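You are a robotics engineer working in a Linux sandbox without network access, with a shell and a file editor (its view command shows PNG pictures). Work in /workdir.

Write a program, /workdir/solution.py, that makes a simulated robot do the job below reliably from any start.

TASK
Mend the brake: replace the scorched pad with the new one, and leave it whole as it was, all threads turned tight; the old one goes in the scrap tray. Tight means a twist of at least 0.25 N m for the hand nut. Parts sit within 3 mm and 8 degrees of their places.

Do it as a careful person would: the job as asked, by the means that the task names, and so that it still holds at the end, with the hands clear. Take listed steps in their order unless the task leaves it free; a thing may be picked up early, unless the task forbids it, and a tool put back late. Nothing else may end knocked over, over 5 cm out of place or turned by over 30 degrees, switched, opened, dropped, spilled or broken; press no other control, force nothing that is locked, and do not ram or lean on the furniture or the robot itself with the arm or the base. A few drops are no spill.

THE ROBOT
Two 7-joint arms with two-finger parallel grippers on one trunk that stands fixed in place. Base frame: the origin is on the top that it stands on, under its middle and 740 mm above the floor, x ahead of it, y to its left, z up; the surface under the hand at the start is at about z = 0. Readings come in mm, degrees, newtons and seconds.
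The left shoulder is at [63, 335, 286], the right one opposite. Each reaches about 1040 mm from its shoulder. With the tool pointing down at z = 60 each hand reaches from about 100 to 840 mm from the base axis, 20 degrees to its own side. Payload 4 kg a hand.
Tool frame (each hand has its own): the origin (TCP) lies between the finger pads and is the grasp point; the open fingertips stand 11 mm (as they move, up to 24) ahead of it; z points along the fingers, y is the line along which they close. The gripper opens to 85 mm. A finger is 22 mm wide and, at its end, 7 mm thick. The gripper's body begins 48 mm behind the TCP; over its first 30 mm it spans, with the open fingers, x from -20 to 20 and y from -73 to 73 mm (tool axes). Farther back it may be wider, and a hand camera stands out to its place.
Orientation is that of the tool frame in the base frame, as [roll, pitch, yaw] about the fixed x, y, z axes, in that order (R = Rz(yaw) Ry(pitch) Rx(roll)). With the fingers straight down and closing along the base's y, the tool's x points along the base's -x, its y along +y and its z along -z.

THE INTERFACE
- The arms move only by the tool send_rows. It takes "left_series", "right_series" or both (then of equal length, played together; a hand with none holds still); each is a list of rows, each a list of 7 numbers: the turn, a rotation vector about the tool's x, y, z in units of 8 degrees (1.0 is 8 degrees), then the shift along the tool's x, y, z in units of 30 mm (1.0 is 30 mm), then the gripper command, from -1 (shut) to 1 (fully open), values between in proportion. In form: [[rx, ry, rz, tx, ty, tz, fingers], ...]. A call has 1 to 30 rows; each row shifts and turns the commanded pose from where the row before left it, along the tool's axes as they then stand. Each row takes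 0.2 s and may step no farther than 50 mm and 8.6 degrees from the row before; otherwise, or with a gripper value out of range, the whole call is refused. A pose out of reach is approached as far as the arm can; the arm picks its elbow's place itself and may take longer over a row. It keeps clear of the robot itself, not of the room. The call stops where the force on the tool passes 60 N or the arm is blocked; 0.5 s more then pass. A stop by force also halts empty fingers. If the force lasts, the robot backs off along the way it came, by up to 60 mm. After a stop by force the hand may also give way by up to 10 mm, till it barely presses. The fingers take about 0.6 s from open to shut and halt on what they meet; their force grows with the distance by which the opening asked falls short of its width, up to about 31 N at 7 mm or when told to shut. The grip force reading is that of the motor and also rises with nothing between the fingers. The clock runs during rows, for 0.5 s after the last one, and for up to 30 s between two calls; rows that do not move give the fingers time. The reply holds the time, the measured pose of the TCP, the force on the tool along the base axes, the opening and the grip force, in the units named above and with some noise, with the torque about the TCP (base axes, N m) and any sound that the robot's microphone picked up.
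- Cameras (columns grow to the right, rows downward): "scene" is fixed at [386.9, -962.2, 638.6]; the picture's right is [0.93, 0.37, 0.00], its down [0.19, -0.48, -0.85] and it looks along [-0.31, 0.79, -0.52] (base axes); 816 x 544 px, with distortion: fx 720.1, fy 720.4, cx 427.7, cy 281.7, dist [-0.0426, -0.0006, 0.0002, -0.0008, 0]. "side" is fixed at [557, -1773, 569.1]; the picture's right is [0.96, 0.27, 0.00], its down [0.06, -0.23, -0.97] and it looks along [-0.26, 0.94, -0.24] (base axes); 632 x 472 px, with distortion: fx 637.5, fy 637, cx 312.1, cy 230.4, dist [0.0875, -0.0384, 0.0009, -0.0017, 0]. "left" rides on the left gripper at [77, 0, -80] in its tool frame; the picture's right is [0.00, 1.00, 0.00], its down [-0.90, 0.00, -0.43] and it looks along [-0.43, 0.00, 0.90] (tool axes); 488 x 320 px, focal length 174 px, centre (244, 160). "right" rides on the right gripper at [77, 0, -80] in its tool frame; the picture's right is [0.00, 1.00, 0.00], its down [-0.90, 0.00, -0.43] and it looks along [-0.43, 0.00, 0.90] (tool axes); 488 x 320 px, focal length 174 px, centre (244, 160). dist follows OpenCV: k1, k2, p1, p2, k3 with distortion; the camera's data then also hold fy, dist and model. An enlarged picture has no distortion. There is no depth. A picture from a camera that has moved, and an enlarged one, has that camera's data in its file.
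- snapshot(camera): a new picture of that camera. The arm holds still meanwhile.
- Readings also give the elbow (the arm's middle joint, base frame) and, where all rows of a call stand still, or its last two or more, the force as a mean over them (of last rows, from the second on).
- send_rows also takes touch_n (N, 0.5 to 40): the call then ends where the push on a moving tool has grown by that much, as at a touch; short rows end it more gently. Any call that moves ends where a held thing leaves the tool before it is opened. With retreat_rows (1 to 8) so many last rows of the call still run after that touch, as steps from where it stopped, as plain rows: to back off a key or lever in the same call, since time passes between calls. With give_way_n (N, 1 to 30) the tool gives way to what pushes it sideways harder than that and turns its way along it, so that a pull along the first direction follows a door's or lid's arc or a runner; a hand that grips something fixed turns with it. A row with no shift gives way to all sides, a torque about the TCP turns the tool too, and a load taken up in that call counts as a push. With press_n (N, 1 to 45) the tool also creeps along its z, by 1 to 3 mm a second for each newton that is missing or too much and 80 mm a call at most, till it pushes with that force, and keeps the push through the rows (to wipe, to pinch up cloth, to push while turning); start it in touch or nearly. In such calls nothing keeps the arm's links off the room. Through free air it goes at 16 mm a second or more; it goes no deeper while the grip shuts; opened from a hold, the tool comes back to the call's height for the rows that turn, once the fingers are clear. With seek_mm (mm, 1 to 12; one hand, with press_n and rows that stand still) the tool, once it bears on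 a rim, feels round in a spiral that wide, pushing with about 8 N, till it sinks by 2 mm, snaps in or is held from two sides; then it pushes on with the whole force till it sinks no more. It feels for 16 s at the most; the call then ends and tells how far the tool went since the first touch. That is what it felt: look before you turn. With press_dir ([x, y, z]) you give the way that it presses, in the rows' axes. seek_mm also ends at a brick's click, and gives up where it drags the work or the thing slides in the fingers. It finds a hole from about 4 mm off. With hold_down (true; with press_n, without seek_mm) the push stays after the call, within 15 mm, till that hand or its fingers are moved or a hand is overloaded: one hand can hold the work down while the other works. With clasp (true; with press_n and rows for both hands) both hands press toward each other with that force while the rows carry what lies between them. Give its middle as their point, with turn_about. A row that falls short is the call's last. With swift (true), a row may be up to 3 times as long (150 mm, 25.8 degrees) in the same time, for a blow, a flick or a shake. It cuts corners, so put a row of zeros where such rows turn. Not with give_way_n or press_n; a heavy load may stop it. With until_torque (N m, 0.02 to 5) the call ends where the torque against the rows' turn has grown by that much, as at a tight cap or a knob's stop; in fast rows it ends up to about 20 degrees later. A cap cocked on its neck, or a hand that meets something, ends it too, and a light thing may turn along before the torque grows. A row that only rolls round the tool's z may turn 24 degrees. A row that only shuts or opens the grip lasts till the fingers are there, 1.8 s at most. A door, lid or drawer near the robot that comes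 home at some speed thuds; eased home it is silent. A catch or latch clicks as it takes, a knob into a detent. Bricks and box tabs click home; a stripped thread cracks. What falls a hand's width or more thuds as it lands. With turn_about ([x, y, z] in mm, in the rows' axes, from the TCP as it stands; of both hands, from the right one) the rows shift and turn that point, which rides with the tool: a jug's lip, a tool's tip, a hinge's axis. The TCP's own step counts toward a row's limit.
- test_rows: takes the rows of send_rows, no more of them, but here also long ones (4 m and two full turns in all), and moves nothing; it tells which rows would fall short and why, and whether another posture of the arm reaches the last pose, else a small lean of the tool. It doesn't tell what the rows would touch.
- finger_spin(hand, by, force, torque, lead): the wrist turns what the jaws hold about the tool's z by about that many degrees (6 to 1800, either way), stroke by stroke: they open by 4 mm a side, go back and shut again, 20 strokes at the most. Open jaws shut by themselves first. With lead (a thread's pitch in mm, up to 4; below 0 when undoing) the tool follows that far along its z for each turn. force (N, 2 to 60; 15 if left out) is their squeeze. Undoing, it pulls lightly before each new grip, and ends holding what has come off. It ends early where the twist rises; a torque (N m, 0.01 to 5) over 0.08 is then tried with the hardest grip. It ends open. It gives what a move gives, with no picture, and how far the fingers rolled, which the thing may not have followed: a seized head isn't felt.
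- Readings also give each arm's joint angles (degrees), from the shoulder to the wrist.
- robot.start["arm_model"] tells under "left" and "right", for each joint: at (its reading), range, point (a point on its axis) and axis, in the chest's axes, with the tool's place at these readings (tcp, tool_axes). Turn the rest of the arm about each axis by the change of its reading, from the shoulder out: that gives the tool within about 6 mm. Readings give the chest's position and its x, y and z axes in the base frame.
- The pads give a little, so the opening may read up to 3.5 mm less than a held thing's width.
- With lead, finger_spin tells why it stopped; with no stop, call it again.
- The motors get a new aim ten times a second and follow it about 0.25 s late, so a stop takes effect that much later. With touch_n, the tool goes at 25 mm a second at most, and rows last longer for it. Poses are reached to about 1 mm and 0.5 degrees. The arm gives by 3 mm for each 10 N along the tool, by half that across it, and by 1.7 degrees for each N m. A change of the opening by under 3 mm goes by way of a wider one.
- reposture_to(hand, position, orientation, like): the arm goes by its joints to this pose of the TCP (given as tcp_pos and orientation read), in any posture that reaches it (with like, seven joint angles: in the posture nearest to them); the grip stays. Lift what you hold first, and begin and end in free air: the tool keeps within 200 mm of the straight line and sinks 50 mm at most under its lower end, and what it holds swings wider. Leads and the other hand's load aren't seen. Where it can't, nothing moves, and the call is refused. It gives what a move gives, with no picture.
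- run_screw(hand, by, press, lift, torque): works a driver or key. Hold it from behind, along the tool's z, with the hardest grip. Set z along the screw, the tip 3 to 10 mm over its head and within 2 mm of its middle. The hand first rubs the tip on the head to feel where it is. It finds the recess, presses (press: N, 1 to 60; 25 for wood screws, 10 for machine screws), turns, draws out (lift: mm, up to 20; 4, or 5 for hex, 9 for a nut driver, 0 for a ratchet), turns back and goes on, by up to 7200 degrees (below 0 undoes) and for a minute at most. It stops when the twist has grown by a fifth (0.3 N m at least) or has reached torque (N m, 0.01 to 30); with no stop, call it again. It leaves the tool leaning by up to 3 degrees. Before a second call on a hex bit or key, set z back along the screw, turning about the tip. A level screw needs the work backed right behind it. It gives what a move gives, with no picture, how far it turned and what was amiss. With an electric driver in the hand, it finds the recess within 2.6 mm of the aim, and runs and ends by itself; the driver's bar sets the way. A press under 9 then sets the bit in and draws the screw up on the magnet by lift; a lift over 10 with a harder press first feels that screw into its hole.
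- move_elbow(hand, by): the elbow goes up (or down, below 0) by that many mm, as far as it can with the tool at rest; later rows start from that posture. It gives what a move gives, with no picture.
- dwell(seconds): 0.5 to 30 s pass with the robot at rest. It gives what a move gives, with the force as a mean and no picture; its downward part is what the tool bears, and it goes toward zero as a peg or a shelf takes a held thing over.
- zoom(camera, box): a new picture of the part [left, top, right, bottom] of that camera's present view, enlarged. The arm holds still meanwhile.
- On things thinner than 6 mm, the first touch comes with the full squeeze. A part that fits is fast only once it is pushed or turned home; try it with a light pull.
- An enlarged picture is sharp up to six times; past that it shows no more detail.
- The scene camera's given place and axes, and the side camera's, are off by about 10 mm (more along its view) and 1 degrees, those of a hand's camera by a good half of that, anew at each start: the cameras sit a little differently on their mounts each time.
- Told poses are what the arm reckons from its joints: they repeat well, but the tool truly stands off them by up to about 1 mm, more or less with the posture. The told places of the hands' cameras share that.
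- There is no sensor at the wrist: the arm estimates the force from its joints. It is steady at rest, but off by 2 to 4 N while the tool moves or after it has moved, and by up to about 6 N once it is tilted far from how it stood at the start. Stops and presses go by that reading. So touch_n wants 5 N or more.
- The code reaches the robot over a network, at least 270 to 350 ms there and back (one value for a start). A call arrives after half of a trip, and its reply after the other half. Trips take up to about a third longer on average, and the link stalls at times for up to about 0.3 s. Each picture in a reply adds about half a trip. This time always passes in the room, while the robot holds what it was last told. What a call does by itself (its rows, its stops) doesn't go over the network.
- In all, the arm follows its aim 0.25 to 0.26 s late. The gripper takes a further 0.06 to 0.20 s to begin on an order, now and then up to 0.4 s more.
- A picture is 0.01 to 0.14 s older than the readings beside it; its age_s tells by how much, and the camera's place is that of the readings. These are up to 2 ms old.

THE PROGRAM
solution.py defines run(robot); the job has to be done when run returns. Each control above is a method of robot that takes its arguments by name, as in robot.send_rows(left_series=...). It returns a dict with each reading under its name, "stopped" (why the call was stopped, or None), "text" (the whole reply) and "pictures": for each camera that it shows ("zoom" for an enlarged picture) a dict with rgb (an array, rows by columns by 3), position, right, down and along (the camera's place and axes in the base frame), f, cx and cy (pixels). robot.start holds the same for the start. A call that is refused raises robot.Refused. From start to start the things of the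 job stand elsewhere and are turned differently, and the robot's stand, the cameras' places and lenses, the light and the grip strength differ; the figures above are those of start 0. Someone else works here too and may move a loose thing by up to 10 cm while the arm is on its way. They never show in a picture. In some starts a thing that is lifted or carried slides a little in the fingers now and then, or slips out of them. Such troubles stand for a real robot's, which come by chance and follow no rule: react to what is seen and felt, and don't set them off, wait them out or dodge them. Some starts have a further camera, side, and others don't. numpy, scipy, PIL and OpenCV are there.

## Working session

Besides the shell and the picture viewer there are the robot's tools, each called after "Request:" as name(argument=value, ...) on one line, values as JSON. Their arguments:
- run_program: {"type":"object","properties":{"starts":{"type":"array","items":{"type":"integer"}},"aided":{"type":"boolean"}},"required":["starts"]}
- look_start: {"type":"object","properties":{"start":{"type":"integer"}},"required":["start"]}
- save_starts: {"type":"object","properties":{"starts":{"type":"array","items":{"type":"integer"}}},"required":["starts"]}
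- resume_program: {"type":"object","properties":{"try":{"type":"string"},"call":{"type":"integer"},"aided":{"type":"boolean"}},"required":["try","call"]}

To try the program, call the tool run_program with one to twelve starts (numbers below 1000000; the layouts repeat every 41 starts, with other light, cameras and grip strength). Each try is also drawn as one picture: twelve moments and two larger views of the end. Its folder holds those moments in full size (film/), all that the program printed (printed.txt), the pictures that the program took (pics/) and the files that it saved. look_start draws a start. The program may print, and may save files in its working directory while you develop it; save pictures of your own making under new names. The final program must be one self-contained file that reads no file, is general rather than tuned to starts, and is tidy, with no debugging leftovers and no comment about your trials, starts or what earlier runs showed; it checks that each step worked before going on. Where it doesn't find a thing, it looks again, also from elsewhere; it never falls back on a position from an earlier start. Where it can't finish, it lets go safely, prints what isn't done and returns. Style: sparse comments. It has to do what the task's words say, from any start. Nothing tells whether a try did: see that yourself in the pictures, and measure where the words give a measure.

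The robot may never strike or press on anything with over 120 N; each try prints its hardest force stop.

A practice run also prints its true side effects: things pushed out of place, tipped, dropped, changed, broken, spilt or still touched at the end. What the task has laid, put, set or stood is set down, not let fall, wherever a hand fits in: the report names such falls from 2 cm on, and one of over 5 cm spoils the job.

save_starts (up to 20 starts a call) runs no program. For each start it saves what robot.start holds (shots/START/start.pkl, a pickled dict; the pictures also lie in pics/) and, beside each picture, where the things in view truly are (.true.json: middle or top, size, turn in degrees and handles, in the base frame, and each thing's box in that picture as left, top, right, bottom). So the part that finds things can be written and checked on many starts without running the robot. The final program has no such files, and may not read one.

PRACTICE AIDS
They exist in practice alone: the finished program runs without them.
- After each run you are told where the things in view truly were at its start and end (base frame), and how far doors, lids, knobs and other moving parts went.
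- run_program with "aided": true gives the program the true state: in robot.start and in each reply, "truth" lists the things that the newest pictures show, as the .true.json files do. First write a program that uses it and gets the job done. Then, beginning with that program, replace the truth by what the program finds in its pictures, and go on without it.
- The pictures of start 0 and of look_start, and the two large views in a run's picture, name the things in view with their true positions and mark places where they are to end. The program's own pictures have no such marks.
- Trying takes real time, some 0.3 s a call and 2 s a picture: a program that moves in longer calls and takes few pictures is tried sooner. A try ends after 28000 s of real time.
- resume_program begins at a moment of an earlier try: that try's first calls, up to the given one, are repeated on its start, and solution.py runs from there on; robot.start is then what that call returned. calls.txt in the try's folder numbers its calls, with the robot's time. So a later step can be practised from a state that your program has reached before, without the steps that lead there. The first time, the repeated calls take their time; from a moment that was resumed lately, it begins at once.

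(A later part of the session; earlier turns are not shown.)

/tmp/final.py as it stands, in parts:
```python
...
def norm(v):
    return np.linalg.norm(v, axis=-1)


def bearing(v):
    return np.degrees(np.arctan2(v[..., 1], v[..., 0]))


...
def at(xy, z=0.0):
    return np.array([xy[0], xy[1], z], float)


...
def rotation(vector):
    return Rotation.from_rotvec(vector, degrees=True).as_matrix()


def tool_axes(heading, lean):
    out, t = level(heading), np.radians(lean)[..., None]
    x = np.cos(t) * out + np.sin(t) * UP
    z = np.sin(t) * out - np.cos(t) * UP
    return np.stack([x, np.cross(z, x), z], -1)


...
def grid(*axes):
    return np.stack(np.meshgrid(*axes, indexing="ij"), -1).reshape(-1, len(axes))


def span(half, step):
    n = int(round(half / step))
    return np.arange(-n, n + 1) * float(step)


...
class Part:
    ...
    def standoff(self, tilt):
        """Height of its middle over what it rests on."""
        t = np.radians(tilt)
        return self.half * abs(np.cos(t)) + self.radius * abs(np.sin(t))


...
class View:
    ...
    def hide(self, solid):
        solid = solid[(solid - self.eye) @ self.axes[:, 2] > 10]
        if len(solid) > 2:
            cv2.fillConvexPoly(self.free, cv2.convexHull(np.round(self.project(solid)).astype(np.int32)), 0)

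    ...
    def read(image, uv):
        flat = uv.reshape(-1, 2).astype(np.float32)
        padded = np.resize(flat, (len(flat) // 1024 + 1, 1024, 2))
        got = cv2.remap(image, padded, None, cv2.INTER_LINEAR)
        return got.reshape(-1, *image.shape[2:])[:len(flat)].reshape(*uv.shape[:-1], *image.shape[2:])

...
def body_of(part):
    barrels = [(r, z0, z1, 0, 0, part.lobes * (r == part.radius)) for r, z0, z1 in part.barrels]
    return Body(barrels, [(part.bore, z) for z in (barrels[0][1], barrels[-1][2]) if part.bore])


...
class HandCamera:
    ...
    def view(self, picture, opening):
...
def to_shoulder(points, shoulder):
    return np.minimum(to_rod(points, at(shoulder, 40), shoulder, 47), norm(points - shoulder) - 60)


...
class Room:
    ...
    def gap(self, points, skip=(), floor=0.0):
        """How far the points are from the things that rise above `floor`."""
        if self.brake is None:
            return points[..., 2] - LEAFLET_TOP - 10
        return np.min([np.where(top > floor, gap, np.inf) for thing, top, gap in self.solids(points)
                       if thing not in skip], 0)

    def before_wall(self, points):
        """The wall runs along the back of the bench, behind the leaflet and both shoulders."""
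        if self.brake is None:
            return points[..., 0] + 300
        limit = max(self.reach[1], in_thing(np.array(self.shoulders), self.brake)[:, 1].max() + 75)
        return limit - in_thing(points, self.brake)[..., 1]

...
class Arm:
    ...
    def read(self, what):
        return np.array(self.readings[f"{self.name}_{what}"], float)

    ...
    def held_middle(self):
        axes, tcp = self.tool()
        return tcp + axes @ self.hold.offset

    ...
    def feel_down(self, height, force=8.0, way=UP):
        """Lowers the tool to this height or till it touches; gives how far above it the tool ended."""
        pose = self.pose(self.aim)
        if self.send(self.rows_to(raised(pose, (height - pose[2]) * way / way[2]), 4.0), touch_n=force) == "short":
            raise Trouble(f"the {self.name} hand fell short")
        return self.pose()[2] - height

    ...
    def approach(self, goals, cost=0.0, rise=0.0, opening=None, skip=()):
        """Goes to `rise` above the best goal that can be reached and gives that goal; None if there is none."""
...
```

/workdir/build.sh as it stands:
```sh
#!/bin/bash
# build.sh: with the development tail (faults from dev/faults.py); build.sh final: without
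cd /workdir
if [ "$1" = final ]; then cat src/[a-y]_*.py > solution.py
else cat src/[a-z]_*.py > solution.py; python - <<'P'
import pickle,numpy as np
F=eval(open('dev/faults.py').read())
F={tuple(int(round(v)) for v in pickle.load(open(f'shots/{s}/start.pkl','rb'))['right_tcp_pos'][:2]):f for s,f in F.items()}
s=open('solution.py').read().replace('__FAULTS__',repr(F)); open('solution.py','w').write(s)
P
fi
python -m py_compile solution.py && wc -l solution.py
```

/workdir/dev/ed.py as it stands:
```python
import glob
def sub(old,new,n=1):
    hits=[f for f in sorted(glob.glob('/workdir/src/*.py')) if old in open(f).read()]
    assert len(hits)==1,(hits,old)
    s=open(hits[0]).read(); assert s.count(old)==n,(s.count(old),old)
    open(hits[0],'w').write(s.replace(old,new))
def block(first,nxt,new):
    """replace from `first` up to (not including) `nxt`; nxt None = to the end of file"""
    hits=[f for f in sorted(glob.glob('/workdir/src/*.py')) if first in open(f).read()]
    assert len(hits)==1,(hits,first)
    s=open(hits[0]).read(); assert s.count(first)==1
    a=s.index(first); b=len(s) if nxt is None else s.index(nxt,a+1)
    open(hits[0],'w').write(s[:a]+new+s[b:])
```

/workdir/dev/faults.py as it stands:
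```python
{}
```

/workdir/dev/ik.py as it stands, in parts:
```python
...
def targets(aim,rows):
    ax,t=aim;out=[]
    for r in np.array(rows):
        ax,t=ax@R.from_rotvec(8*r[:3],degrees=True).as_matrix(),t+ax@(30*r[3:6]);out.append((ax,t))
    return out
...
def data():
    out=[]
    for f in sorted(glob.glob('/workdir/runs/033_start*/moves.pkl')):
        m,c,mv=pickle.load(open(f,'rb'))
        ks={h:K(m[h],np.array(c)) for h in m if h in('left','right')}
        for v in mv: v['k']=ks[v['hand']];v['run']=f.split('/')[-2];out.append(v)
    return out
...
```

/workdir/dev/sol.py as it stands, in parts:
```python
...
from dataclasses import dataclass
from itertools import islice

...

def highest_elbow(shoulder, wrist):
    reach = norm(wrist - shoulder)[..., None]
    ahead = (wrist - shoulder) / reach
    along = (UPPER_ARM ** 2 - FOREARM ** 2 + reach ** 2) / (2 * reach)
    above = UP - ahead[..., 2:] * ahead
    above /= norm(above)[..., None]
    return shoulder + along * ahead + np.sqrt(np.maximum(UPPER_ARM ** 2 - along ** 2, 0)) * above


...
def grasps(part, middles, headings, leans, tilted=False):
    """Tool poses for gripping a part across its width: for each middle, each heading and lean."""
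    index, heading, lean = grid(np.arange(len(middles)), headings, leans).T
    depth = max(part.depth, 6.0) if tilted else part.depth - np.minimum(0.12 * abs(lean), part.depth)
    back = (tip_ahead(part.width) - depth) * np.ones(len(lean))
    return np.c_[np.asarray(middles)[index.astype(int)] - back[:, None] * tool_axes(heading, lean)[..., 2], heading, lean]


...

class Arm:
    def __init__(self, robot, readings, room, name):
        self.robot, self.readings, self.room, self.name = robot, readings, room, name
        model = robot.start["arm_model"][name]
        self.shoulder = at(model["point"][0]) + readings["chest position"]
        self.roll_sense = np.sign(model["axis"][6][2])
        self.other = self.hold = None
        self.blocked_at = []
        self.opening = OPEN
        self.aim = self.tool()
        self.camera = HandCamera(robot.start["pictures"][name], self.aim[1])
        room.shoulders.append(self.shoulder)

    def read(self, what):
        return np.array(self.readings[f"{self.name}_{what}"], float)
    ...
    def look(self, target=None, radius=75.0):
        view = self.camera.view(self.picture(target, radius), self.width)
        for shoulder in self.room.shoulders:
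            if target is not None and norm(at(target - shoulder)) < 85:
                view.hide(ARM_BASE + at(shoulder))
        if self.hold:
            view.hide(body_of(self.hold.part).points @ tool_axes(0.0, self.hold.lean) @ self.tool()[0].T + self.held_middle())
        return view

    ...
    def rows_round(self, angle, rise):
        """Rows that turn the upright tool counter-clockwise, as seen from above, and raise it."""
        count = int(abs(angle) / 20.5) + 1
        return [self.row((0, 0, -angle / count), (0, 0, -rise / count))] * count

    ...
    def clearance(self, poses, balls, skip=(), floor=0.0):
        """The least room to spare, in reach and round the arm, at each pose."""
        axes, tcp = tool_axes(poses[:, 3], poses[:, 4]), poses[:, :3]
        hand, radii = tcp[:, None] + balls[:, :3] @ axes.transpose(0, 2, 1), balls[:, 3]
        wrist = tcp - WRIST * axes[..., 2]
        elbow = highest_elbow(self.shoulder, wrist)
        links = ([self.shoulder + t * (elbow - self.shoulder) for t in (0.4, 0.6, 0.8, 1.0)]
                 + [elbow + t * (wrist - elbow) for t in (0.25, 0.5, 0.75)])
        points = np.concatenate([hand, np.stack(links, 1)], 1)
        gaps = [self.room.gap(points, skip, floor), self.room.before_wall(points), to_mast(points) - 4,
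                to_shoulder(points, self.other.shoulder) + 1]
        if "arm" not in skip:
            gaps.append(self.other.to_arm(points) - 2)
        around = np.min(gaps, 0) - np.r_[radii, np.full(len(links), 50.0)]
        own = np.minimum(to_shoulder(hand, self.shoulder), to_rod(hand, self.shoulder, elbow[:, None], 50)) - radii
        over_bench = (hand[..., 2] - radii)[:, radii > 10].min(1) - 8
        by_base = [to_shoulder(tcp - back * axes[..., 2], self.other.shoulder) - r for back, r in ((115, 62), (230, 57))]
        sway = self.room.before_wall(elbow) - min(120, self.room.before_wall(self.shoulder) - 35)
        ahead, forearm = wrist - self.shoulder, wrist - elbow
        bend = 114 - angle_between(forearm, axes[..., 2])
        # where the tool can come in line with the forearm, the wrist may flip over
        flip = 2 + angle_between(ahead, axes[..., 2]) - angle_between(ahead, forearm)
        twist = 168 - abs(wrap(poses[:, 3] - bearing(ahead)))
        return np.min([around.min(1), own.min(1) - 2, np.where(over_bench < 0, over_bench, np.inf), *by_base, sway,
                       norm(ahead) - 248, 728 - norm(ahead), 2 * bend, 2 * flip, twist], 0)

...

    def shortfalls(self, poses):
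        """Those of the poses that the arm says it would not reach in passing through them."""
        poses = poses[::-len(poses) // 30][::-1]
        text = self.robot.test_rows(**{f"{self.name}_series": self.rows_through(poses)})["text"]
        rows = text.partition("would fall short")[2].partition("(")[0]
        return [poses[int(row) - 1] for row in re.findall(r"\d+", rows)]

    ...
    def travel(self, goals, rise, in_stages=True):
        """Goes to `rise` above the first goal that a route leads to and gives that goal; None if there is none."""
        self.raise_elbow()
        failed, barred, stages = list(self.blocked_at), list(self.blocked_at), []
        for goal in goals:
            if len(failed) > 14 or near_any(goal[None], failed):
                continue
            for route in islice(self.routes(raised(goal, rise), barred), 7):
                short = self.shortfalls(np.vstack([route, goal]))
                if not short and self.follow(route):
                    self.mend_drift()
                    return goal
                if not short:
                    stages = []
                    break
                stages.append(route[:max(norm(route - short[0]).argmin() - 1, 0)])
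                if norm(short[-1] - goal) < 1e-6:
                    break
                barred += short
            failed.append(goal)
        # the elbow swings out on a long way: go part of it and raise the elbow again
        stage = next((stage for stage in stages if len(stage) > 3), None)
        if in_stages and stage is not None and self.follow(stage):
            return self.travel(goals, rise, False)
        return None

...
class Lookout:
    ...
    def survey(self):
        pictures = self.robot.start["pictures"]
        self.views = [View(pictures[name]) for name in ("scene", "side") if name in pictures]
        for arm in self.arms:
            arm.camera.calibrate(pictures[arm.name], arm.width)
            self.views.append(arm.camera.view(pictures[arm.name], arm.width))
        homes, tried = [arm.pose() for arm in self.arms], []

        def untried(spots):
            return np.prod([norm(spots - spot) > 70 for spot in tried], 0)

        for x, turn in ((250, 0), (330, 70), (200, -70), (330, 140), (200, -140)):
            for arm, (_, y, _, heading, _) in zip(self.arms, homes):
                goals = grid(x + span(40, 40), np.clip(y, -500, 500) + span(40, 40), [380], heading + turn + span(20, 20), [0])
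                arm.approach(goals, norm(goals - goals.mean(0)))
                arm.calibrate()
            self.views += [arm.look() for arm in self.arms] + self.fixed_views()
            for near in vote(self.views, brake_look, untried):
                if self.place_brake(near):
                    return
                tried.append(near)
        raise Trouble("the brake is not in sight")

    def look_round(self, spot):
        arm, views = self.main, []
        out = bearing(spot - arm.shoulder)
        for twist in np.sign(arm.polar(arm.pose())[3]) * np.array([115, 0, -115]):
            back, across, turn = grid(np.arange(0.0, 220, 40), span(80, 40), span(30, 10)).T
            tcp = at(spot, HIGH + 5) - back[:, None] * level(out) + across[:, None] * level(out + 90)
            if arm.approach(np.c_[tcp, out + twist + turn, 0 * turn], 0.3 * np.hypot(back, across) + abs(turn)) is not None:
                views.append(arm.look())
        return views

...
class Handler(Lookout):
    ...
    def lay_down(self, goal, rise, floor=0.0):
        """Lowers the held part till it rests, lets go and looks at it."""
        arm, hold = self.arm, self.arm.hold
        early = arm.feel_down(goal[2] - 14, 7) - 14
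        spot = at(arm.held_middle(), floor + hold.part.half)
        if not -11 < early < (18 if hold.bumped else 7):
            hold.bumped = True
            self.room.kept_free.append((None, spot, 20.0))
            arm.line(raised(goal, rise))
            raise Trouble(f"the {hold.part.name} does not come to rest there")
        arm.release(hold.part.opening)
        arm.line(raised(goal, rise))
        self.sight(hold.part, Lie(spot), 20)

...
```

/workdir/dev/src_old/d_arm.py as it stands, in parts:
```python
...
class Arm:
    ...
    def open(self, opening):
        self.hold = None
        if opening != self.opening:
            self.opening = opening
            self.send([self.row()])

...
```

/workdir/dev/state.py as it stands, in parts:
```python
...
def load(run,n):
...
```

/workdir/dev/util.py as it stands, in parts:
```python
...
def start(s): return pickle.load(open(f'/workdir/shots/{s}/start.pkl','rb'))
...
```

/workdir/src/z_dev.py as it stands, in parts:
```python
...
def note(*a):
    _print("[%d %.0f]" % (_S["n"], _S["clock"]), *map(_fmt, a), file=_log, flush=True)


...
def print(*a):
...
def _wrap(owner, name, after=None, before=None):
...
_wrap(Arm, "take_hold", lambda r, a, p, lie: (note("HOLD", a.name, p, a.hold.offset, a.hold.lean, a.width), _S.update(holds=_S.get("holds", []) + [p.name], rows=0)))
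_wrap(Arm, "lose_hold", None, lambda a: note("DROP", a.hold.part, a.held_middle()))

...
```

```bash
cd /workdir && cp -r src src_033 && cd dev && python - <<'P'
from ed import *
sub("from itertools import islice","from itertools import accumulate, islice")
sub('''class Arm:
    def __init__(self, robot, readings, room, name):
        self.robot, self.readings, self.room, self.name = robot, readings, room, name
        model = robot.start["arm_model"][name]
        self.shoulder = at(model["point"][0]) + readings["chest position"]
        self.roll_sense = np.sign(model["axis"][6][2])
''','''class Chain:
    """An arm's seven joints, to foresee where its elbow goes."""

    def __init__(self, model, chest):
        self.zero, self.axes, self.tool_axes = (np.array(model[key]) for key in ("at", "axis", "tool_axes"))
        self.points = np.vstack([model["point"], model["tcp"]]) + chest

    def posture(self, angles):
        """The places of the joints and the TCP, the joints' axes and the tool's."""
        frames = list(accumulate(rotation(self.axes * (angles - self.zero)[:, None]), np.matmul))
        links, axes = np.einsum("nij,knj->kni", frames, [np.diff(self.points, axis=0), self.axes])
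        return np.cumsum(np.vstack([self.points[0], links]), 0), axes, frames[-1] @ self.tool_axes.T

    def follow(self, angles, poses):
        """Shoulder, elbow and wrist, now and at each pose. The arm turns its joints as little as it can."""
        points, axes, tool = self.posture(angles)
        passed = [points]
        for pose in poses:
            for _ in range(2):
                turn = Rotation.from_matrix(tool_axes(pose[3], pose[4]) @ tool.T).as_rotvec()
                rates = np.c_[np.cross(axes, points[-1] - points[:-1]) / 1000, axes]
                error = np.r_[(pose[:3] - points[-1]) / 1000, turn]
                angles = angles + np.degrees(rates @ np.linalg.solve(rates.T @ rates + 1e-4 * np.eye(6), error))
                points, axes, tool = self.posture(angles)
            passed.append(points)
        return np.swapaxes(passed, 0, 1)[[1, 3, 5]]


class Arm:
    def __init__(self, robot, readings, room, name):
        self.robot, self.readings, self.room, self.name = robot, readings, room, name
        self.chain = Chain(robot.start["arm_model"][name], readings["chest position"])
        self.shoulder = at(self.chain.points[0], readings["chest position"][2])
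        self.roll_sense = np.sign(self.chain.axes[6, 2])
''')
sub('''def highest_elbow(shoulder, wrist):''','''def along_links(shoulder, elbow, wrist):
    return np.stack([shoulder + t * (elbow - shoulder) for t in (0.4, 0.6, 0.8, 1.0)]
                    + [elbow + t * (wrist - elbow) for t in (0.25, 0.5, 0.75)], 1)


def highest_elbow(shoulder, wrist):''')
sub('''        links = ([self.shoulder + t * (elbow - self.shoulder) for t in (0.4, 0.6, 0.8, 1.0)]
                 + [elbow + t * (wrist - elbow) for t in (0.25, 0.5, 0.75)])
        points = np.concatenate([hand, np.stack(links, 1)], 1)
''','''        points = np.concatenate([hand, along_links(self.shoulder, elbow, wrist)], 1)
''')
sub("np.r_[radii, np.full(len(links), 50.0)]","np.r_[radii, np.full(points.shape[1] - len(radii), 50.0)]")
sub('''    def shortfalls(self, poses):''','''    def swung_out(self, poses):
        """Those of the poses at which the elbow would have swung into something."""
        links = along_links(*self.chain.follow(self.read("joint angles"), poses))
        gaps = np.minimum(self.room.gap(links), self.room.before_wall(links)).min(1) - 50
        return list(poses[gaps[1:] < min(gaps[0] - 3, 0)])

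    def shortfalls(self, poses):''')
sub('''                short = self.shortfalls(np.vstack([route, goal]))
''','''                poses = np.vstack([route, goal])
                short = self.swung_out(poses) or self.shortfalls(poses)
''')
sub('''        """Rows that turn the upright tool counter-clockwise, as seen from above, and raise it."""
        count = int(abs(angle) / 20.5) + 1
''','''        """Rows that turn the upright tool counter-clockwise and raise it; faster ones would swing the elbow."""
        count = int(abs(angle) / 13) + 1
''')
sub('''        early = arm.feel_down(goal[2] - 14, 7) - 14
        spot = at(arm.held_middle(), floor + hold.part.half)
        if not -11 < early < (18 if hold.bumped else 7):
''','''        # a leaning part may right itself in the fingers
        beyond = 14 + hold.part.standoff(goal[4] - hold.lean) - hold.part.half
        early = arm.feel_down(goal[2] - beyond, 7) - beyond
        spot = at(arm.held_middle(), floor + hold.part.half)
        if not 3 - beyond < early < (18 if hold.bumped else 7):
''')
sub('''    return np.c_[np.asarray(middles)[index.astype(int)] - back[:, None] * tool_axes(heading, lean)[..., 2], heading, lean]
''','''    tcp = np.asarray(middles)[index.astype(int)] - back[:, None] * tool_axes(heading, lean)[..., 2]
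    return np.c_[tcp, heading, lean]
''')
sub('''            view.hide(body_of(self.hold.part).points @ tool_axes(0.0, self.hold.lean) @ self.tool()[0].T + self.held_middle())
''','''            upright = self.tool()[0] @ tool_axes(0.0, self.hold.lean).T
            view.hide(body_of(self.hold.part).points @ upright.T + self.held_middle())
''')
sub('''        by_base = [to_shoulder(tcp - back * axes[..., 2], self.other.shoulder) - r for back, r in ((115, 62), (230, 57))]
''','''        by_base = [to_shoulder(tcp - back * axes[..., 2], self.other.shoulder) - radius
                   for back, radius in ((115, 62), (230, 57))]
''')
sub('''                goals = grid(x + span(40, 40), np.clip(y, -500, 500) + span(40, 40), [380], heading + turn + span(20, 20), [0])
''','''                goals = grid(span(40, 40), span(40, 40), [0], span(20, 20), [0])
                goals += [x, np.clip(y, -500, 500), 380, heading + turn, 0]
''')
sub('''            if arm.approach(np.c_[tcp, out + twist + turn, 0 * turn], 0.3 * np.hypot(back, across) + abs(turn)) is not None:
''','''            cost = 0.3 * np.hypot(back, across) + abs(turn)
            if arm.approach(np.c_[tcp, out + twist + turn, 0 * turn], cost) is not None:
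''')
sub('''_wrap(Arm, "lose_hold",''','''_wrap(Arm, "swung_out", lambda r, a, p: r and note("   SWUNG", len(r), "of", len(p), r[0]))
_wrap(Arm, "lose_hold",''')
P
cd .. && ./build.sh final && awk 'length>120{print FILENAME": "FNR}' src/[a-y]_*.py; cat > dev/ik6.py <<'P'
from ik import *
import util as S, time
D=data()
def rowsof(v): return np.array([x for k,x in v['kw'].items() if k.endswith('series')][0])
errs=[];T=0
for f in sorted(glob.glob('/workdir/runs/033_start*/moves.pkl'))[:4]:
    m,c,mv=pickle.load(open(f,'rb'))
    for v in mv:
        if v['name']!='send_rows' or v['stopped'] or v['short'] or len(v['kw'])>1: continue
        rows=rowsof(v)
        if np.abs(rows[:,2]).max()>1.2 or len(rows)<8: continue
        ch=S.Chain(m[v['hand']],c)
        poses=np.array([np.r_[t,S.bearing(a[:,1])+90,np.degrees(np.arcsin(a[2,0]))] for a,t in targets(v['aim'],rows)])
        t=time.time();s,e,w=ch.follow(np.array(v['q0']),poses);T+=time.time()-t
        errs.append(np.linalg.norm(e[-1]-v['e1']))
print(len(errs),np.percentile(errs,[25,50,75,90,100]),T/len(errs),s[-1],e[-1],w[-1])
P
cd dev; python ik6.py
```

```text
1973 solution.py
112 [ 1.4  2.2  3.2  5.9 75. ] 0.004565038851329258 [ 65.5 330.2 285.8] [ 81.1  -8.9 534.4] [ 212.4 -282.6  452.8]
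```

```bash
cd /workdir && cat dev/faults_b.py; ./build.sh
```

```text
{39: [("brake spring", 1, 2, 0), ("new pad", 1, 5, 24)],
 40: [("hand nut", 1, 1, 0), ("thrust collar", 2, 7, 0)],
 35: [("pressure plate", 1, 0, 0), ("hand nut", 2, 5, 0)],
 26: [("scorched pad", 1, 3, 0), ("pressure plate", 2, 3, 0)],
 20: [("brake spring", 2, 4, 16), ("new pad", 1, 1, 0)],
 27: [("pressure plate", 1, 6, 0), ("new pad", 1, 4, 0)],
 21: [("thrust collar", 1, 1, 16), ("scorched pad", 1, 2, 24)],
 4: [("hand nut", 1, 3, 0), ("brake spring", 1, 1, 16)],
 2: [("scorched pad", 1, 5, 8), ("hand nut", 2, 9, 8)],
 7: [("new pad", 1, 8, 0), ("brake spring", 2, 10, 0), ("thrust collar", 2, 9, 0)],
 37: [("scorched pad", 1, 1, 0), ("hand nut", 1, 5, 0)],
 12: [("brake spring", 1, 4, 8), ("pressure plate", 2, 9, 0), ("hand nut", 2, 3, 0)]}
2147 solution.py
```

Request:
run_program(starts=[214,225,226,229,235,236,237,238,239,241,242,243], aided=true)

```text
start 214: the program ran to its end; ended at 646 s after 263 calls; force stops 0; side effects: none; picture: runs/034_start214/film.png
truly, at the start (base frame, mm): new pad middle [316.0, -453.0, 10.0], turned -156.0 degrees; pad middle [243.0, -314.0, 32.0], turned -45.0 degrees; pad middle [255.0, -272.0, 32.0], turned -45.0 degrees; pressure plate middle [212.0, -283.0, 52.0], turned -45.0 degrees; brake spring middle [212.0, -283.0, 73.0], turned -45.0 degrees; thrust collar middle [212.0, -283.0, 88.0], turned -45.0 degrees; hand nut middle [212.0, -283.0, 102.0], turned -45.0 degrees; scorched pad middle [201.0, -325.0, 32.0], turned -45.0 degrees; scrap tray top [467.0, -453.0, 4.0], turned -45.0 degrees; leaflet middle [395.0, -35.0, 133.0], turned -29.0 degrees; scrap tray middle [467.0, -453.0, 15.0], turned -45.0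 degrees
truly, at the end (base frame, mm): new pad middle [201.0, -326.0, 32.0], turned 178.0 degrees; pad middle [244.0, -314.0, 32.0], turned -44.0 degrees; pad middle [255.0, -272.0, 32.0], turned -45.0 degrees; pressure plate middle [212.0, -283.0, 52.0], turned 58.0 degrees; brake spring middle [212.0, -284.0, 73.0], turned 136.0 degrees; thrust collar middle [212.0, -283.0, 88.0], turned -44.0 degrees; hand nut middle [212.0, -283.0, 102.0], turned 8.0 degrees; scorched pad middle [465.0, -453.0, 14.0], turned 8.0 degrees; scrap tray top [467.0, -453.0, 4.0], turned -45.0 degrees; leaflet middle [395.0, -35.0, 133.0], turned -29.0 degrees; scrap tray middle [467.0, -453.0, 15.0], turned -45.0 degrees
[263] The brake is mended.

start 225: the program ran to its end; ended at 707 s after 306 calls; force stops 0; side effects: none; picture: runs/034_start225/film.png
truly, at the start (base frame, mm): new pad middle [173.0, -124.0, 10.0], turned -169.0 degrees; pad middle [50.0, -106.0, 32.0], turned 90.0 degrees; pad middle [50.0, -194.0, 32.0], turned 90.0 degrees; pad middle [88.0, -172.0, 32.0], turned 90.0 degrees; pressure plate middle [50.0, -150.0, 52.0], turned 90.0 degrees; brake spring middle [50.0, -150.0, 73.0], turned 90.0 degrees; thrust collar middle [50.0, -150.0, 88.0], turned 90.0 degrees; hand nut middle [50.0, -150.0, 102.0], turned 90.0 degrees; scorched pad middle [88.0, -128.0, 32.0], turned 90.0 degrees; scrap tray top [156.0, 20.0, 4.0], turned -133.0 degrees
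truly, at the end (base frame, mm): new pad middle [88.0, -128.0, 32.0], turned 119.0 degrees; pad middle [50.0, -106.0, 32.0], turned 90.0 degrees; pad middle [50.0, -194.0, 32.0], turned 90.0 degrees; pad middle [88.0, -172.0, 32.0], turned 90.0 degrees; pressure plate middle [50.0, -150.0, 52.0], turned 63.0 degrees; brake spring middle [49.0, -150.0, 73.0], turned -88.0 degrees; thrust collar middle [50.0, -150.0, 88.0], turned 90.0 degrees; hand nut middle [50.0, -150.0, 102.0], turned 124.0 degrees; scorched pad middle [161.0, 21.0, 14.0], turned 176.0 degrees; scrap tray top [156.0, 20.0, 4.0], turned -133.0 degrees; scrap tray middle [156.0, 20.0, 15.0], turned -133.0 degrees; leaflet middle [-207.0, -150.0, 133.0], turned 87.0 degrees
[185] Setback: the fingers did not get hold of the brake spring.
[306] The brake is mended.

start 226: the program ran to its end; ended at 564 s after 238 calls; force stops 0; side effects: none; picture: runs/034_start226/film.png
truly, at the start (base frame, mm): new pad middle [174.0, -279.0, 10.0], turned 152.0 degrees; pad middle [102.0, -173.0, 32.0], turned -45.0 degrees; pad middle [113.0, -130.0, 32.0], turned -45.0 degrees; pad middle [40.0, -110.0, 32.0], turned -45.0 degrees; pad middle [28.0, -153.0, 32.0], turned -45.0 degrees; pressure plate middle [71.0, -141.0, 52.0], turned -45.0 degrees; brake spring middle [71.0, -141.0, 73.0], turned -45.0 degrees; thrust collar middle [71.0, -141.0, 88.0], turned -45.0 degrees; hand nut middle [71.0, -141.0, 102.0], turned -45.0 degrees; scorched pad middle [59.0, -184.0, 32.0], turned -45.0 degrees; scrap tray top [325.0, -311.0, 4.0], turned -45.0 degrees; leaflet middle [242.0, 40.0, 133.0], turned -44.0 degrees; scrap tray middle [325.0, -311.0, 15.0], turned -45.0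 degrees
truly, at the end (base frame, mm): new pad middle [59.0, -184.0, 32.0], turned 132.0 degrees; pad middle [102.0, -173.0, 32.0], turned -45.0 degrees; pad middle [113.0, -130.0, 32.0], turned -45.0 degrees; pad middle [40.0, -110.0, 32.0], turned -45.0 degrees; pad middle [28.0, -153.0, 32.0], turned -45.0 degrees; pressure plate middle [70.0, -142.0, 52.0], turned -42.0 degrees; brake spring middle [71.0, -142.0, 73.0], turned -43.0 degrees; thrust collar middle [70.0, -142.0, 88.0], turned -45.0 degrees; hand nut middle [71.0, -141.0, 102.0], turned 5.0 degrees; scorched pad middle [329.0, -308.0, 14.0], turned -56.0 degrees; scrap tray top [325.0, -311.0, 4.0], turned -45.0 degrees; scrap tray middle [325.0, -311.0, 15.0], turned -45.0 degrees; leaflet middle [242.0, 40.0, 133.0], turned -44.0 degrees
[238] The brake is mended.

start 229: the program ran to its end; ended at 656 s after 304 calls; force stops 0; side effects: none; picture: runs/034_start229/film.png
truly, at the start (base frame, mm): new pad middle [244.0, -306.0, 10.0], turned -99.0 degrees; pad middle [172.0, -243.0, 32.0], turned -45.0 degrees; pad middle [184.0, -201.0, 32.0], turned -45.0 degrees; pad middle [110.0, -181.0, 32.0], turned -45.0 degrees; pad middle [99.0, -224.0, 32.0], turned -45.0 degrees; pressure plate middle [141.0, -212.0, 52.0], turned -45.0 degrees; brake spring middle [141.0, -212.0, 73.0], turned -45.0 degrees; thrust collar middle [141.0, -212.0, 88.0], turned -45.0 degrees; hand nut middle [141.0, -212.0, 102.0], turned -45.0 degrees; scorched pad middle [130.0, -255.0, 32.0], turned -45.0 degrees; scrap tray top [240.0, -459.0, 4.0], turned 130.0 degrees; leaflet middle [388.0, -108.0, 133.0], turned -42.0 degrees; scrap tray middle [240.0, -459.0, 15.0],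 turned 130.0 degrees
truly, at the end (base frame, mm): new pad middle [130.0, -254.0, 32.0], turned -88.0 degrees; pad middle [172.0, -243.0, 32.0], turned -45.0 degrees; pad middle [184.0, -201.0, 32.0], turned -45.0 degrees; pad middle [110.0, -181.0, 32.0], turned -45.0 degrees; pad middle [99.0, -223.0, 32.0], turned -45.0 degrees; pressure plate middle [141.0, -212.0, 52.0], turned -60.0 degrees; brake spring middle [142.0, -213.0, 73.0], turned -80.0 degrees; thrust collar middle [142.0, -212.0, 88.0], turned -48.0 degrees; hand nut middle [141.0, -212.0, 102.0], turned -6.0 degrees; scorched pad middle [244.0, -460.0, 14.0], turned -40.0 degrees; scrap tray top [240.0, -459.0, 4.0], turned 130.0 degrees; scrap tray middle [240.0, -459.0, 15.0], turned 130.0 degrees; leaflet middle [388.0, -108.0, 133.0], turned -42.0 degrees
[104] Setback: the brake spring does not come free.
[144] Setback: the pressure plate is out of reach.
[230] Setback: the thrust collar slipped out of the fingers.
[304] The brake is mended.

start 235: the program ran to its end; ended at 637 s after 264 calls; force stops 0; side effects: none; picture: runs/034_start235/film.png
truly, at the start (base frame, mm): new pad middle [290.0, -324.0, 10.0], turned -16.0 degrees; pad middle [208.0, -279.0, 32.0], turned -45.0 degrees; pad middle [146.0, -216.0, 32.0], turned -45.0 degrees; pad middle [134.0, -259.0, 32.0], turned -45.0 degrees; pressure plate middle [177.0, -248.0, 52.0], turned -45.0 degrees; brake spring middle [177.0, -248.0, 73.0], turned -45.0 degrees; thrust collar middle [177.0, -248.0, 88.0], turned -45.0 degrees; hand nut middle [177.0, -248.0, 102.0], turned -45.0 degrees; scorched pad middle [165.0, -290.0, 32.0], turned -45.0 degrees; scrap tray top [431.0, -417.0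, 4.0], turned -45.0 degrees; leaflet middle [353.0, -55.0, 133.0], turned -52.0 degrees; scrap tray middle [431.0, -417.0, 15.0], turned -45.0 degrees
truly, at the end (base frame, mm): new pad middle [165.0, -290.0, 32.0], turned -50.0 degrees; pad middle [208.0, -279.0, 32.0], turned -45.0 degrees; pad middle [219.0, -236.0, 32.0], turned -45.0 degrees; pad middle [146.0, -216.0, 32.0], turned -45.0 degrees; pad middle [134.0, -259.0, 32.0], turned -49.0 degrees; pressure plate middle [176.0, -247.0, 52.0], turned 178.0 degrees; brake spring middle [177.0, -248.0, 73.0], turned -46.0 degrees; thrust collar middle [177.0, -248.0, 88.0], turned -45.0 degrees; hand nut middle [177.0, -248.0, 102.0], turned 5.0 degrees; scorched pad middle [421.0, -412.0, 14.0], turned -26.0 degrees; scrap tray top [431.0, -417.0, 4.0], turned -45.0 degrees; leaflet middle [353.0, -55.0, 133.0], turned -52.0 degrees; scrap tray middle [431.0, -417.0, 15.0], turned -45.0 degrees
[146] Setback: the new pad slipped out of the fingers.
[264] The brake is mended.

start 236: the program ran to its end; ended at 661 s after 277 calls; force stops 0; side effects: none; picture: runs/034_start236/film.png
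truly, at the start (base frame, mm): new pad middle [349.0, -559.0, 10.0], turned -152.0 degrees; pad middle [243.0, -314.0, 32.0], turned -45.0 degrees; pad middle [170.0, -294.0, 32.0], turned -45.0 degrees; pressure plate middle [212.0, -283.0, 52.0], turned -45.0 degrees; brake spring middle [212.0, -283.0, 73.0], turned -45.0 degrees; thrust collar middle [212.0, -283.0, 88.0], turned -45.0 degrees; hand nut middle [212.0, -283.0, 102.0], turned -45.0 degrees; scorched pad middle [201.0, -325.0, 32.0], turned -45.0 degrees; scrap tray top [380.0, -376.0, 4.0], turned -100.0 degrees; leaflet middle [396.0, -25.0, 133.0], turned -51.0 degrees; scrap tray middle [380.0, -376.0, 15.0], turned -100.0 degrees
truly, at the end (base frame, mm): new pad middle [201.0, -325.0, 32.0], turned 15.0 degrees; pad middle [244.0, -314.0, 32.0], turned -44.0 degrees; pad middle [255.0, -272.0, 32.0], turned -45.0 degrees; pad middle [170.0, -294.0, 32.0], turned -45.0 degrees; pressure plate middle [212.0, -283.0, 52.0], turned 57.0 degrees; brake spring middle [213.0, -283.0, 73.0], turned -49.0 degrees; thrust collar middle [212.0, -283.0, 88.0], turned -51.0 degrees; hand nut middle [212.0, -283.0, 102.0], turned 15.0 degrees; scorched pad middle [376.0, -372.0, 14.0], turned 26.0 degrees; scrap tray top [380.0, -376.0, 4.0], turned -100.0 degrees; scrap tray middle [380.0, -376.0, 15.0], turned -100.0 degrees; leaflet middle [396.0, -25.0, 133.0], turned -51.0 degrees
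[145] Setback: the new pad is not where it should be.
[277] The brake is mended.

start 237: the program ran to its end; ended at 619 s after 256 calls; force stops 0; side effects: none; picture: runs/034_start237/film.png
truly, at the start (base frame, mm): new pad middle [262.0, -450.0, 10.0], turned 23.0 degrees; pad middle [172.0, -243.0, 32.0], turned -45.0 degrees; pad middle [110.0, -181.0, 32.0], turned -45.0 degrees; pad middle [99.0, -224.0, 32.0], turned -45.0 degrees; pressure plate middle [141.0, -212.0, 52.0], turned -45.0 degrees; brake spring middle [141.0, -212.0, 73.0], turned -45.0 degrees; thrust collar middle [141.0, -212.0, 88.0], turned -45.0 degrees; hand nut middle [141.0, -212.0, 102.0], turned -45.0 degrees; scorched pad middle [130.0, -255.0, 32.0], turned -45.0 degrees; scrap tray top [316.0, -330.0, 4.0], turned -159.0 degrees; leaflet middle [383.0, 27.0, 133.0], turned -52.0 degrees; scrap tray middle [316.0, -330.0, 15.0], turned -159.0 degrees
truly, at the end (base frame, mm): new pad middle [130.0, -254.0, 32.0], turned 18.0 degrees; pad middle [172.0, -243.0, 32.0], turned -45.0 degrees; pad middle [110.0, -181.0, 32.0], turned -45.0 degrees; pad middle [99.0, -223.0, 32.0], turned -45.0 degrees; pressure plate middle [141.0, -213.0, 52.0], turned -60.0 degrees; brake spring middle [142.0, -213.0, 73.0], turned -50.0 degrees; thrust collar middle [141.0, -212.0, 88.0], turned -62.0 degrees; hand nut middle [141.0, -212.0, 102.0], turned -5.0 degrees; scorched pad middle [320.0, -327.0, 14.0], turned -46.0 degrees; scrap tray top [316.0, -330.0, 4.0], turned -159.0 degrees; scrap tray middle [316.0, -330.0, 15.0], turned -159.0 degrees; leaflet middle [383.0, 27.0, 133.0], turned -52.0 degrees
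[256] The brake is mended.

start 238: the program ran to its end; ended at 643 s after 263 calls; force stops 0; side effects: none; picture: runs/034_start238/film.png
truly, at the start (base frame, mm): new pad middle [364.0, -576.0, 10.0], turned 57.0 degrees; pad middle [243.0, -314.0, 32.0], turned -45.0 degrees; pad middle [170.0, -294.0, 32.0], turned -45.0 degrees; pressure plate middle [212.0, -283.0, 52.0], turned -45.0 degrees; brake spring middle [212.0, -283.0, 73.0], turned -45.0 degrees; thrust collar middle [212.0, -283.0, 88.0], turned -45.0 degrees; hand nut middle [212.0, -283.0, 102.0], turned -45.0 degrees; scorched pad middle [201.0, -325.0, 32.0], turned -45.0 degrees; scrap tray top [371.0, -374.0, 4.0], turned 53.0 degrees; scrap tray middle [371.0, -374.0, 15.0], turned 53.0 degrees; leaflet middle [492.0, -154.0, 133.0], turned -51.0 degrees
truly, at the end (base frame, mm): new pad middle [201.0, -326.0, 32.0], turned 75.0 degrees; pad middle [243.0, -314.0, 32.0], turned -45.0 degrees; pad middle [255.0, -272.0, 32.0], turned -45.0 degrees; pad middle [170.0, -294.0, 32.0], turned -45.0 degrees; pressure plate middle [212.0, -283.0, 52.0], turned 57.0 degrees; brake spring middle [213.0, -283.0, 73.0], turned -30.0 degrees; thrust collar middle [212.0, -283.0, 88.0], turned -33.0 degrees; hand nut middle [212.0, -283.0, 102.0], turned 8.0 degrees; scorched pad middle [362.0, -373.0, 14.0], turned -3.0 degrees; scrap tray top [371.0, -374.0, 4.0], turned 53.0 degrees; leaflet middle [492.0, -154.0, 133.0], turned -51.0 degrees; scrap tray middle [371.0, -374.0, 15.0], turned 53.0 degrees
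[263] The brake is mended.

start 239: the program ran to its end; ended at 594 s after 251 calls; force stops 0; side effects: none; picture: runs/034_start239/film.png
truly, at the start (base frame, mm): new pad middle [243.0, -441.0, 10.0], turned 118.0 degrees; pad middle [243.0, -314.0, 32.0], turned -45.0 degrees; pad middle [170.0, -294.0, 32.0], turned -45.0 degrees; pressure plate middle [212.0, -283.0, 52.0], turned -45.0 degrees; brake spring middle [212.0, -283.0, 73.0], turned -45.0 degrees; thrust collar middle [212.0, -283.0, 88.0], turned -45.0 degrees; hand nut middle [212.0, -283.0, 102.0], turned -45.0 degrees; scorched pad middle [201.0, -325.0, 32.0], turned -45.0 degrees; scrap tray top [392.0, -442.0, 4.0], turned 102.0 degrees; leaflet middle [402.0, -94.0, 133.0], turned -55.0 degrees; scrap tray middle [392.0, -442.0, 15.0], turned 102.0 degrees
truly, at the end (base frame, mm): new pad middle [201.0, -325.0, 32.0], turned 84.0 degrees; pad middle [243.0, -314.0, 32.0], turned -45.0 degrees; pad middle [170.0, -294.0, 32.0], turned -45.0 degrees; pressure plate middle [212.0, -283.0, 52.0], turned -33.0 degrees; brake spring middle [213.0, -283.0, 73.0], turned -46.0 degrees; thrust collar middle [212.0, -283.0, 88.0], turned -47.0 degrees; hand nut middle [212.0, -283.0, 102.0], turned 3.0 degrees; scorched pad middle [383.0, -438.0, 14.0], turned -11.0 degrees; scrap tray top [392.0, -442.0, 4.0], turned 102.0 degrees; leaflet middle [402.0, -94.0, 133.0], turned -55.0 degrees; scrap tray middle [392.0, -442.0, 15.0], turned 102.0 degrees
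[251] The brake is mended.

start 241: the program ran to its end; ended at 696 s after 296 calls; force stops 0; side effects: none; picture: runs/034_start241/film.png
truly, at the start (base frame, mm): new pad middle [427.0, -533.0, 10.0], turned -164.0 degrees; pad middle [243.0, -314.0, 32.0], turned -45.0 degrees; pad middle [255.0, -272.0, 32.0], turned -45.0 degrees; pressure plate middle [212.0, -283.0, 52.0], turned -45.0 degrees; brake spring middle [212.0, -283.0, 73.0], turned -45.0 degrees; thrust collar middle [212.0, -283.0, 88.0], turned -45.0 degrees; hand nut middle [212.0, -283.0, 102.0], turned -45.0 degrees; scorched pad middle [201.0, -325.0, 32.0], turned -45.0 degrees; scrap tray top [375.0, -349.0, 4.0], turned 48.0 degrees; leaflet middle [437.0, -77.0, 133.0], turned -42.0 degrees; scrap tray middle [375.0, -349.0, 15.0], turned 48.0 degrees
truly, at the end (base frame, mm): new pad middle [200.0, -326.0, 32.0], turned 113.0 degrees; pad middle [243.0, -314.0, 32.0], turned -44.0 degrees; pad middle [255.0, -272.0, 32.0], turned -45.0 degrees; pressure plate middle [212.0, -283.0, 52.0], turned 57.0 degrees; brake spring middle [212.0, -283.0, 73.0], turned 127.0 degrees; thrust collar middle [212.0, -283.0, 88.0], turned -31.0 degrees; hand nut middle [212.0, -283.0, 102.0], turned 6.0 degrees; scorched pad middle [369.0, -349.0, 14.0], turned -19.0 degrees; scrap tray top [375.0, -349.0, 4.0], turned 48.0 degrees; scrap tray middle [375.0, -349.0, 15.0], turned 48.0 degrees; leaflet middle [437.0, -77.0, 133.0], turned -42.0 degrees
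[153] Setback: the new pad does not come to rest there.
[296] The brake is mended.

start 242: the program ran to its end; ended at 589 s after 251 calls; force stops 0; side effects: none; picture: runs/034_start242/film.png
truly, at the start (base frame, mm): new pad middle [197.0, -452.0, 10.0], turned -92.0 degrees; pad middle [243.0, -314.0, 32.0], turned -45.0 degrees; pad middle [170.0, -294.0, 32.0], turned -45.0 degrees; pressure plate middle [212.0, -283.0, 52.0], turned -45.0 degrees; brake spring middle [212.0, -283.0, 73.0], turned -45.0 degrees; thrust collar middle [212.0, -283.0, 88.0], turned -45.0 degrees; hand nut middle [212.0, -283.0, 102.0], turned -45.0 degrees; scorched pad middle [201.0, -325.0, 32.0], turned -45.0 degrees; scrap tray top [372.0, -393.0, 4.0], turned 129.0 degrees; leaflet middle [406.0, -69.0, 133.0], turned -56.0 degrees; scrap tray middle [372.0, -393.0, 15.0], turned 129.0 degrees
truly, at the end (base frame, mm): new pad middle [201.0, -326.0, 32.0], turned -44.0 degrees; pad middle [243.0, -314.0, 32.0], turned -45.0 degrees; pad middle [255.0, -272.0, 32.0], turned -45.0 degrees; pad middle [170.0, -294.0, 32.0], turned -45.0 degrees; pressure plate middle [212.0, -283.0, 52.0], turned -15.0 degrees; brake spring middle [213.0, -283.0, 73.0], turned -46.0 degrees; thrust collar middle [212.0, -283.0, 88.0], turned -48.0 degrees; hand nut middle [212.0, -283.0, 102.0], turned 6.0 degrees; scorched pad middle [371.0, -392.0, 14.0], turned -33.0 degrees; scrap tray top [372.0, -393.0, 4.0], turned 129.0 degrees; scrap tray middle [372.0, -393.0, 15.0], turned 129.0 degrees; leaflet middle [406.0, -69.0, 133.0], turned -56.0 degrees
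[251] The brake is mended.

start 243: the program ran to its end; ended at 611 s after 254 calls; force stops 0; side effects: none; picture: runs/034_start243/film.png
truly, at the start (base frame, mm): new pad middle [451.0, -406.0, 10.0], turned -30.0 degrees; pad middle [243.0, -314.0, 32.0], turned -45.0 degrees; pad middle [255.0, -271.0, 32.0], turned -45.0 degrees; pressure plate middle [212.0, -283.0, 52.0], turned -45.0 degrees; brake spring middle [212.0, -283.0, 73.0], turned -45.0 degrees; thrust collar middle [212.0, -283.0, 88.0], turned -45.0 degrees; hand nut middle [212.0, -283.0, 102.0], turned -45.0 degrees; scorched pad middle [201.0, -325.0, 32.0], turned -45.0 degrees; scrap tray top [373.0, -489.0, 4.0], turned -117.0 degrees; leaflet middle [507.0, -120.0, 133.0], turned -53.0 degrees; scrap tray middle [373.0, -489.0, 15.0], turned -117.0 degrees
truly, at the end (base frame, mm): new pad middle [201.0, -326.0, 32.0], turned -56.0 degrees; pad middle [243.0, -314.0, 32.0], turned -45.0 degrees; pad middle [255.0, -271.0, 32.0], turned -45.0 degrees; pressure plate middle [212.0, -283.0, 52.0], turned 72.0 degrees; brake spring middle [213.0, -283.0, 73.0], turned -36.0 degrees; thrust collar middle [212.0, -283.0, 88.0], turned -42.0 degrees; hand nut middle [212.0, -283.0, 102.0], turned 2.0 degrees; scorched pad middle [377.0, -498.0, 14.0], turned -4.0 degrees; scrap tray top [373.0, -489.0, 4.0], turned -117.0 degrees; leaflet middle [507.0, -120.0, 133.0], turned -53.0 degrees; scrap tray middle [373.0, -489.0, 15.0], turned -117.0 degrees
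[254] The brake is mended.
```

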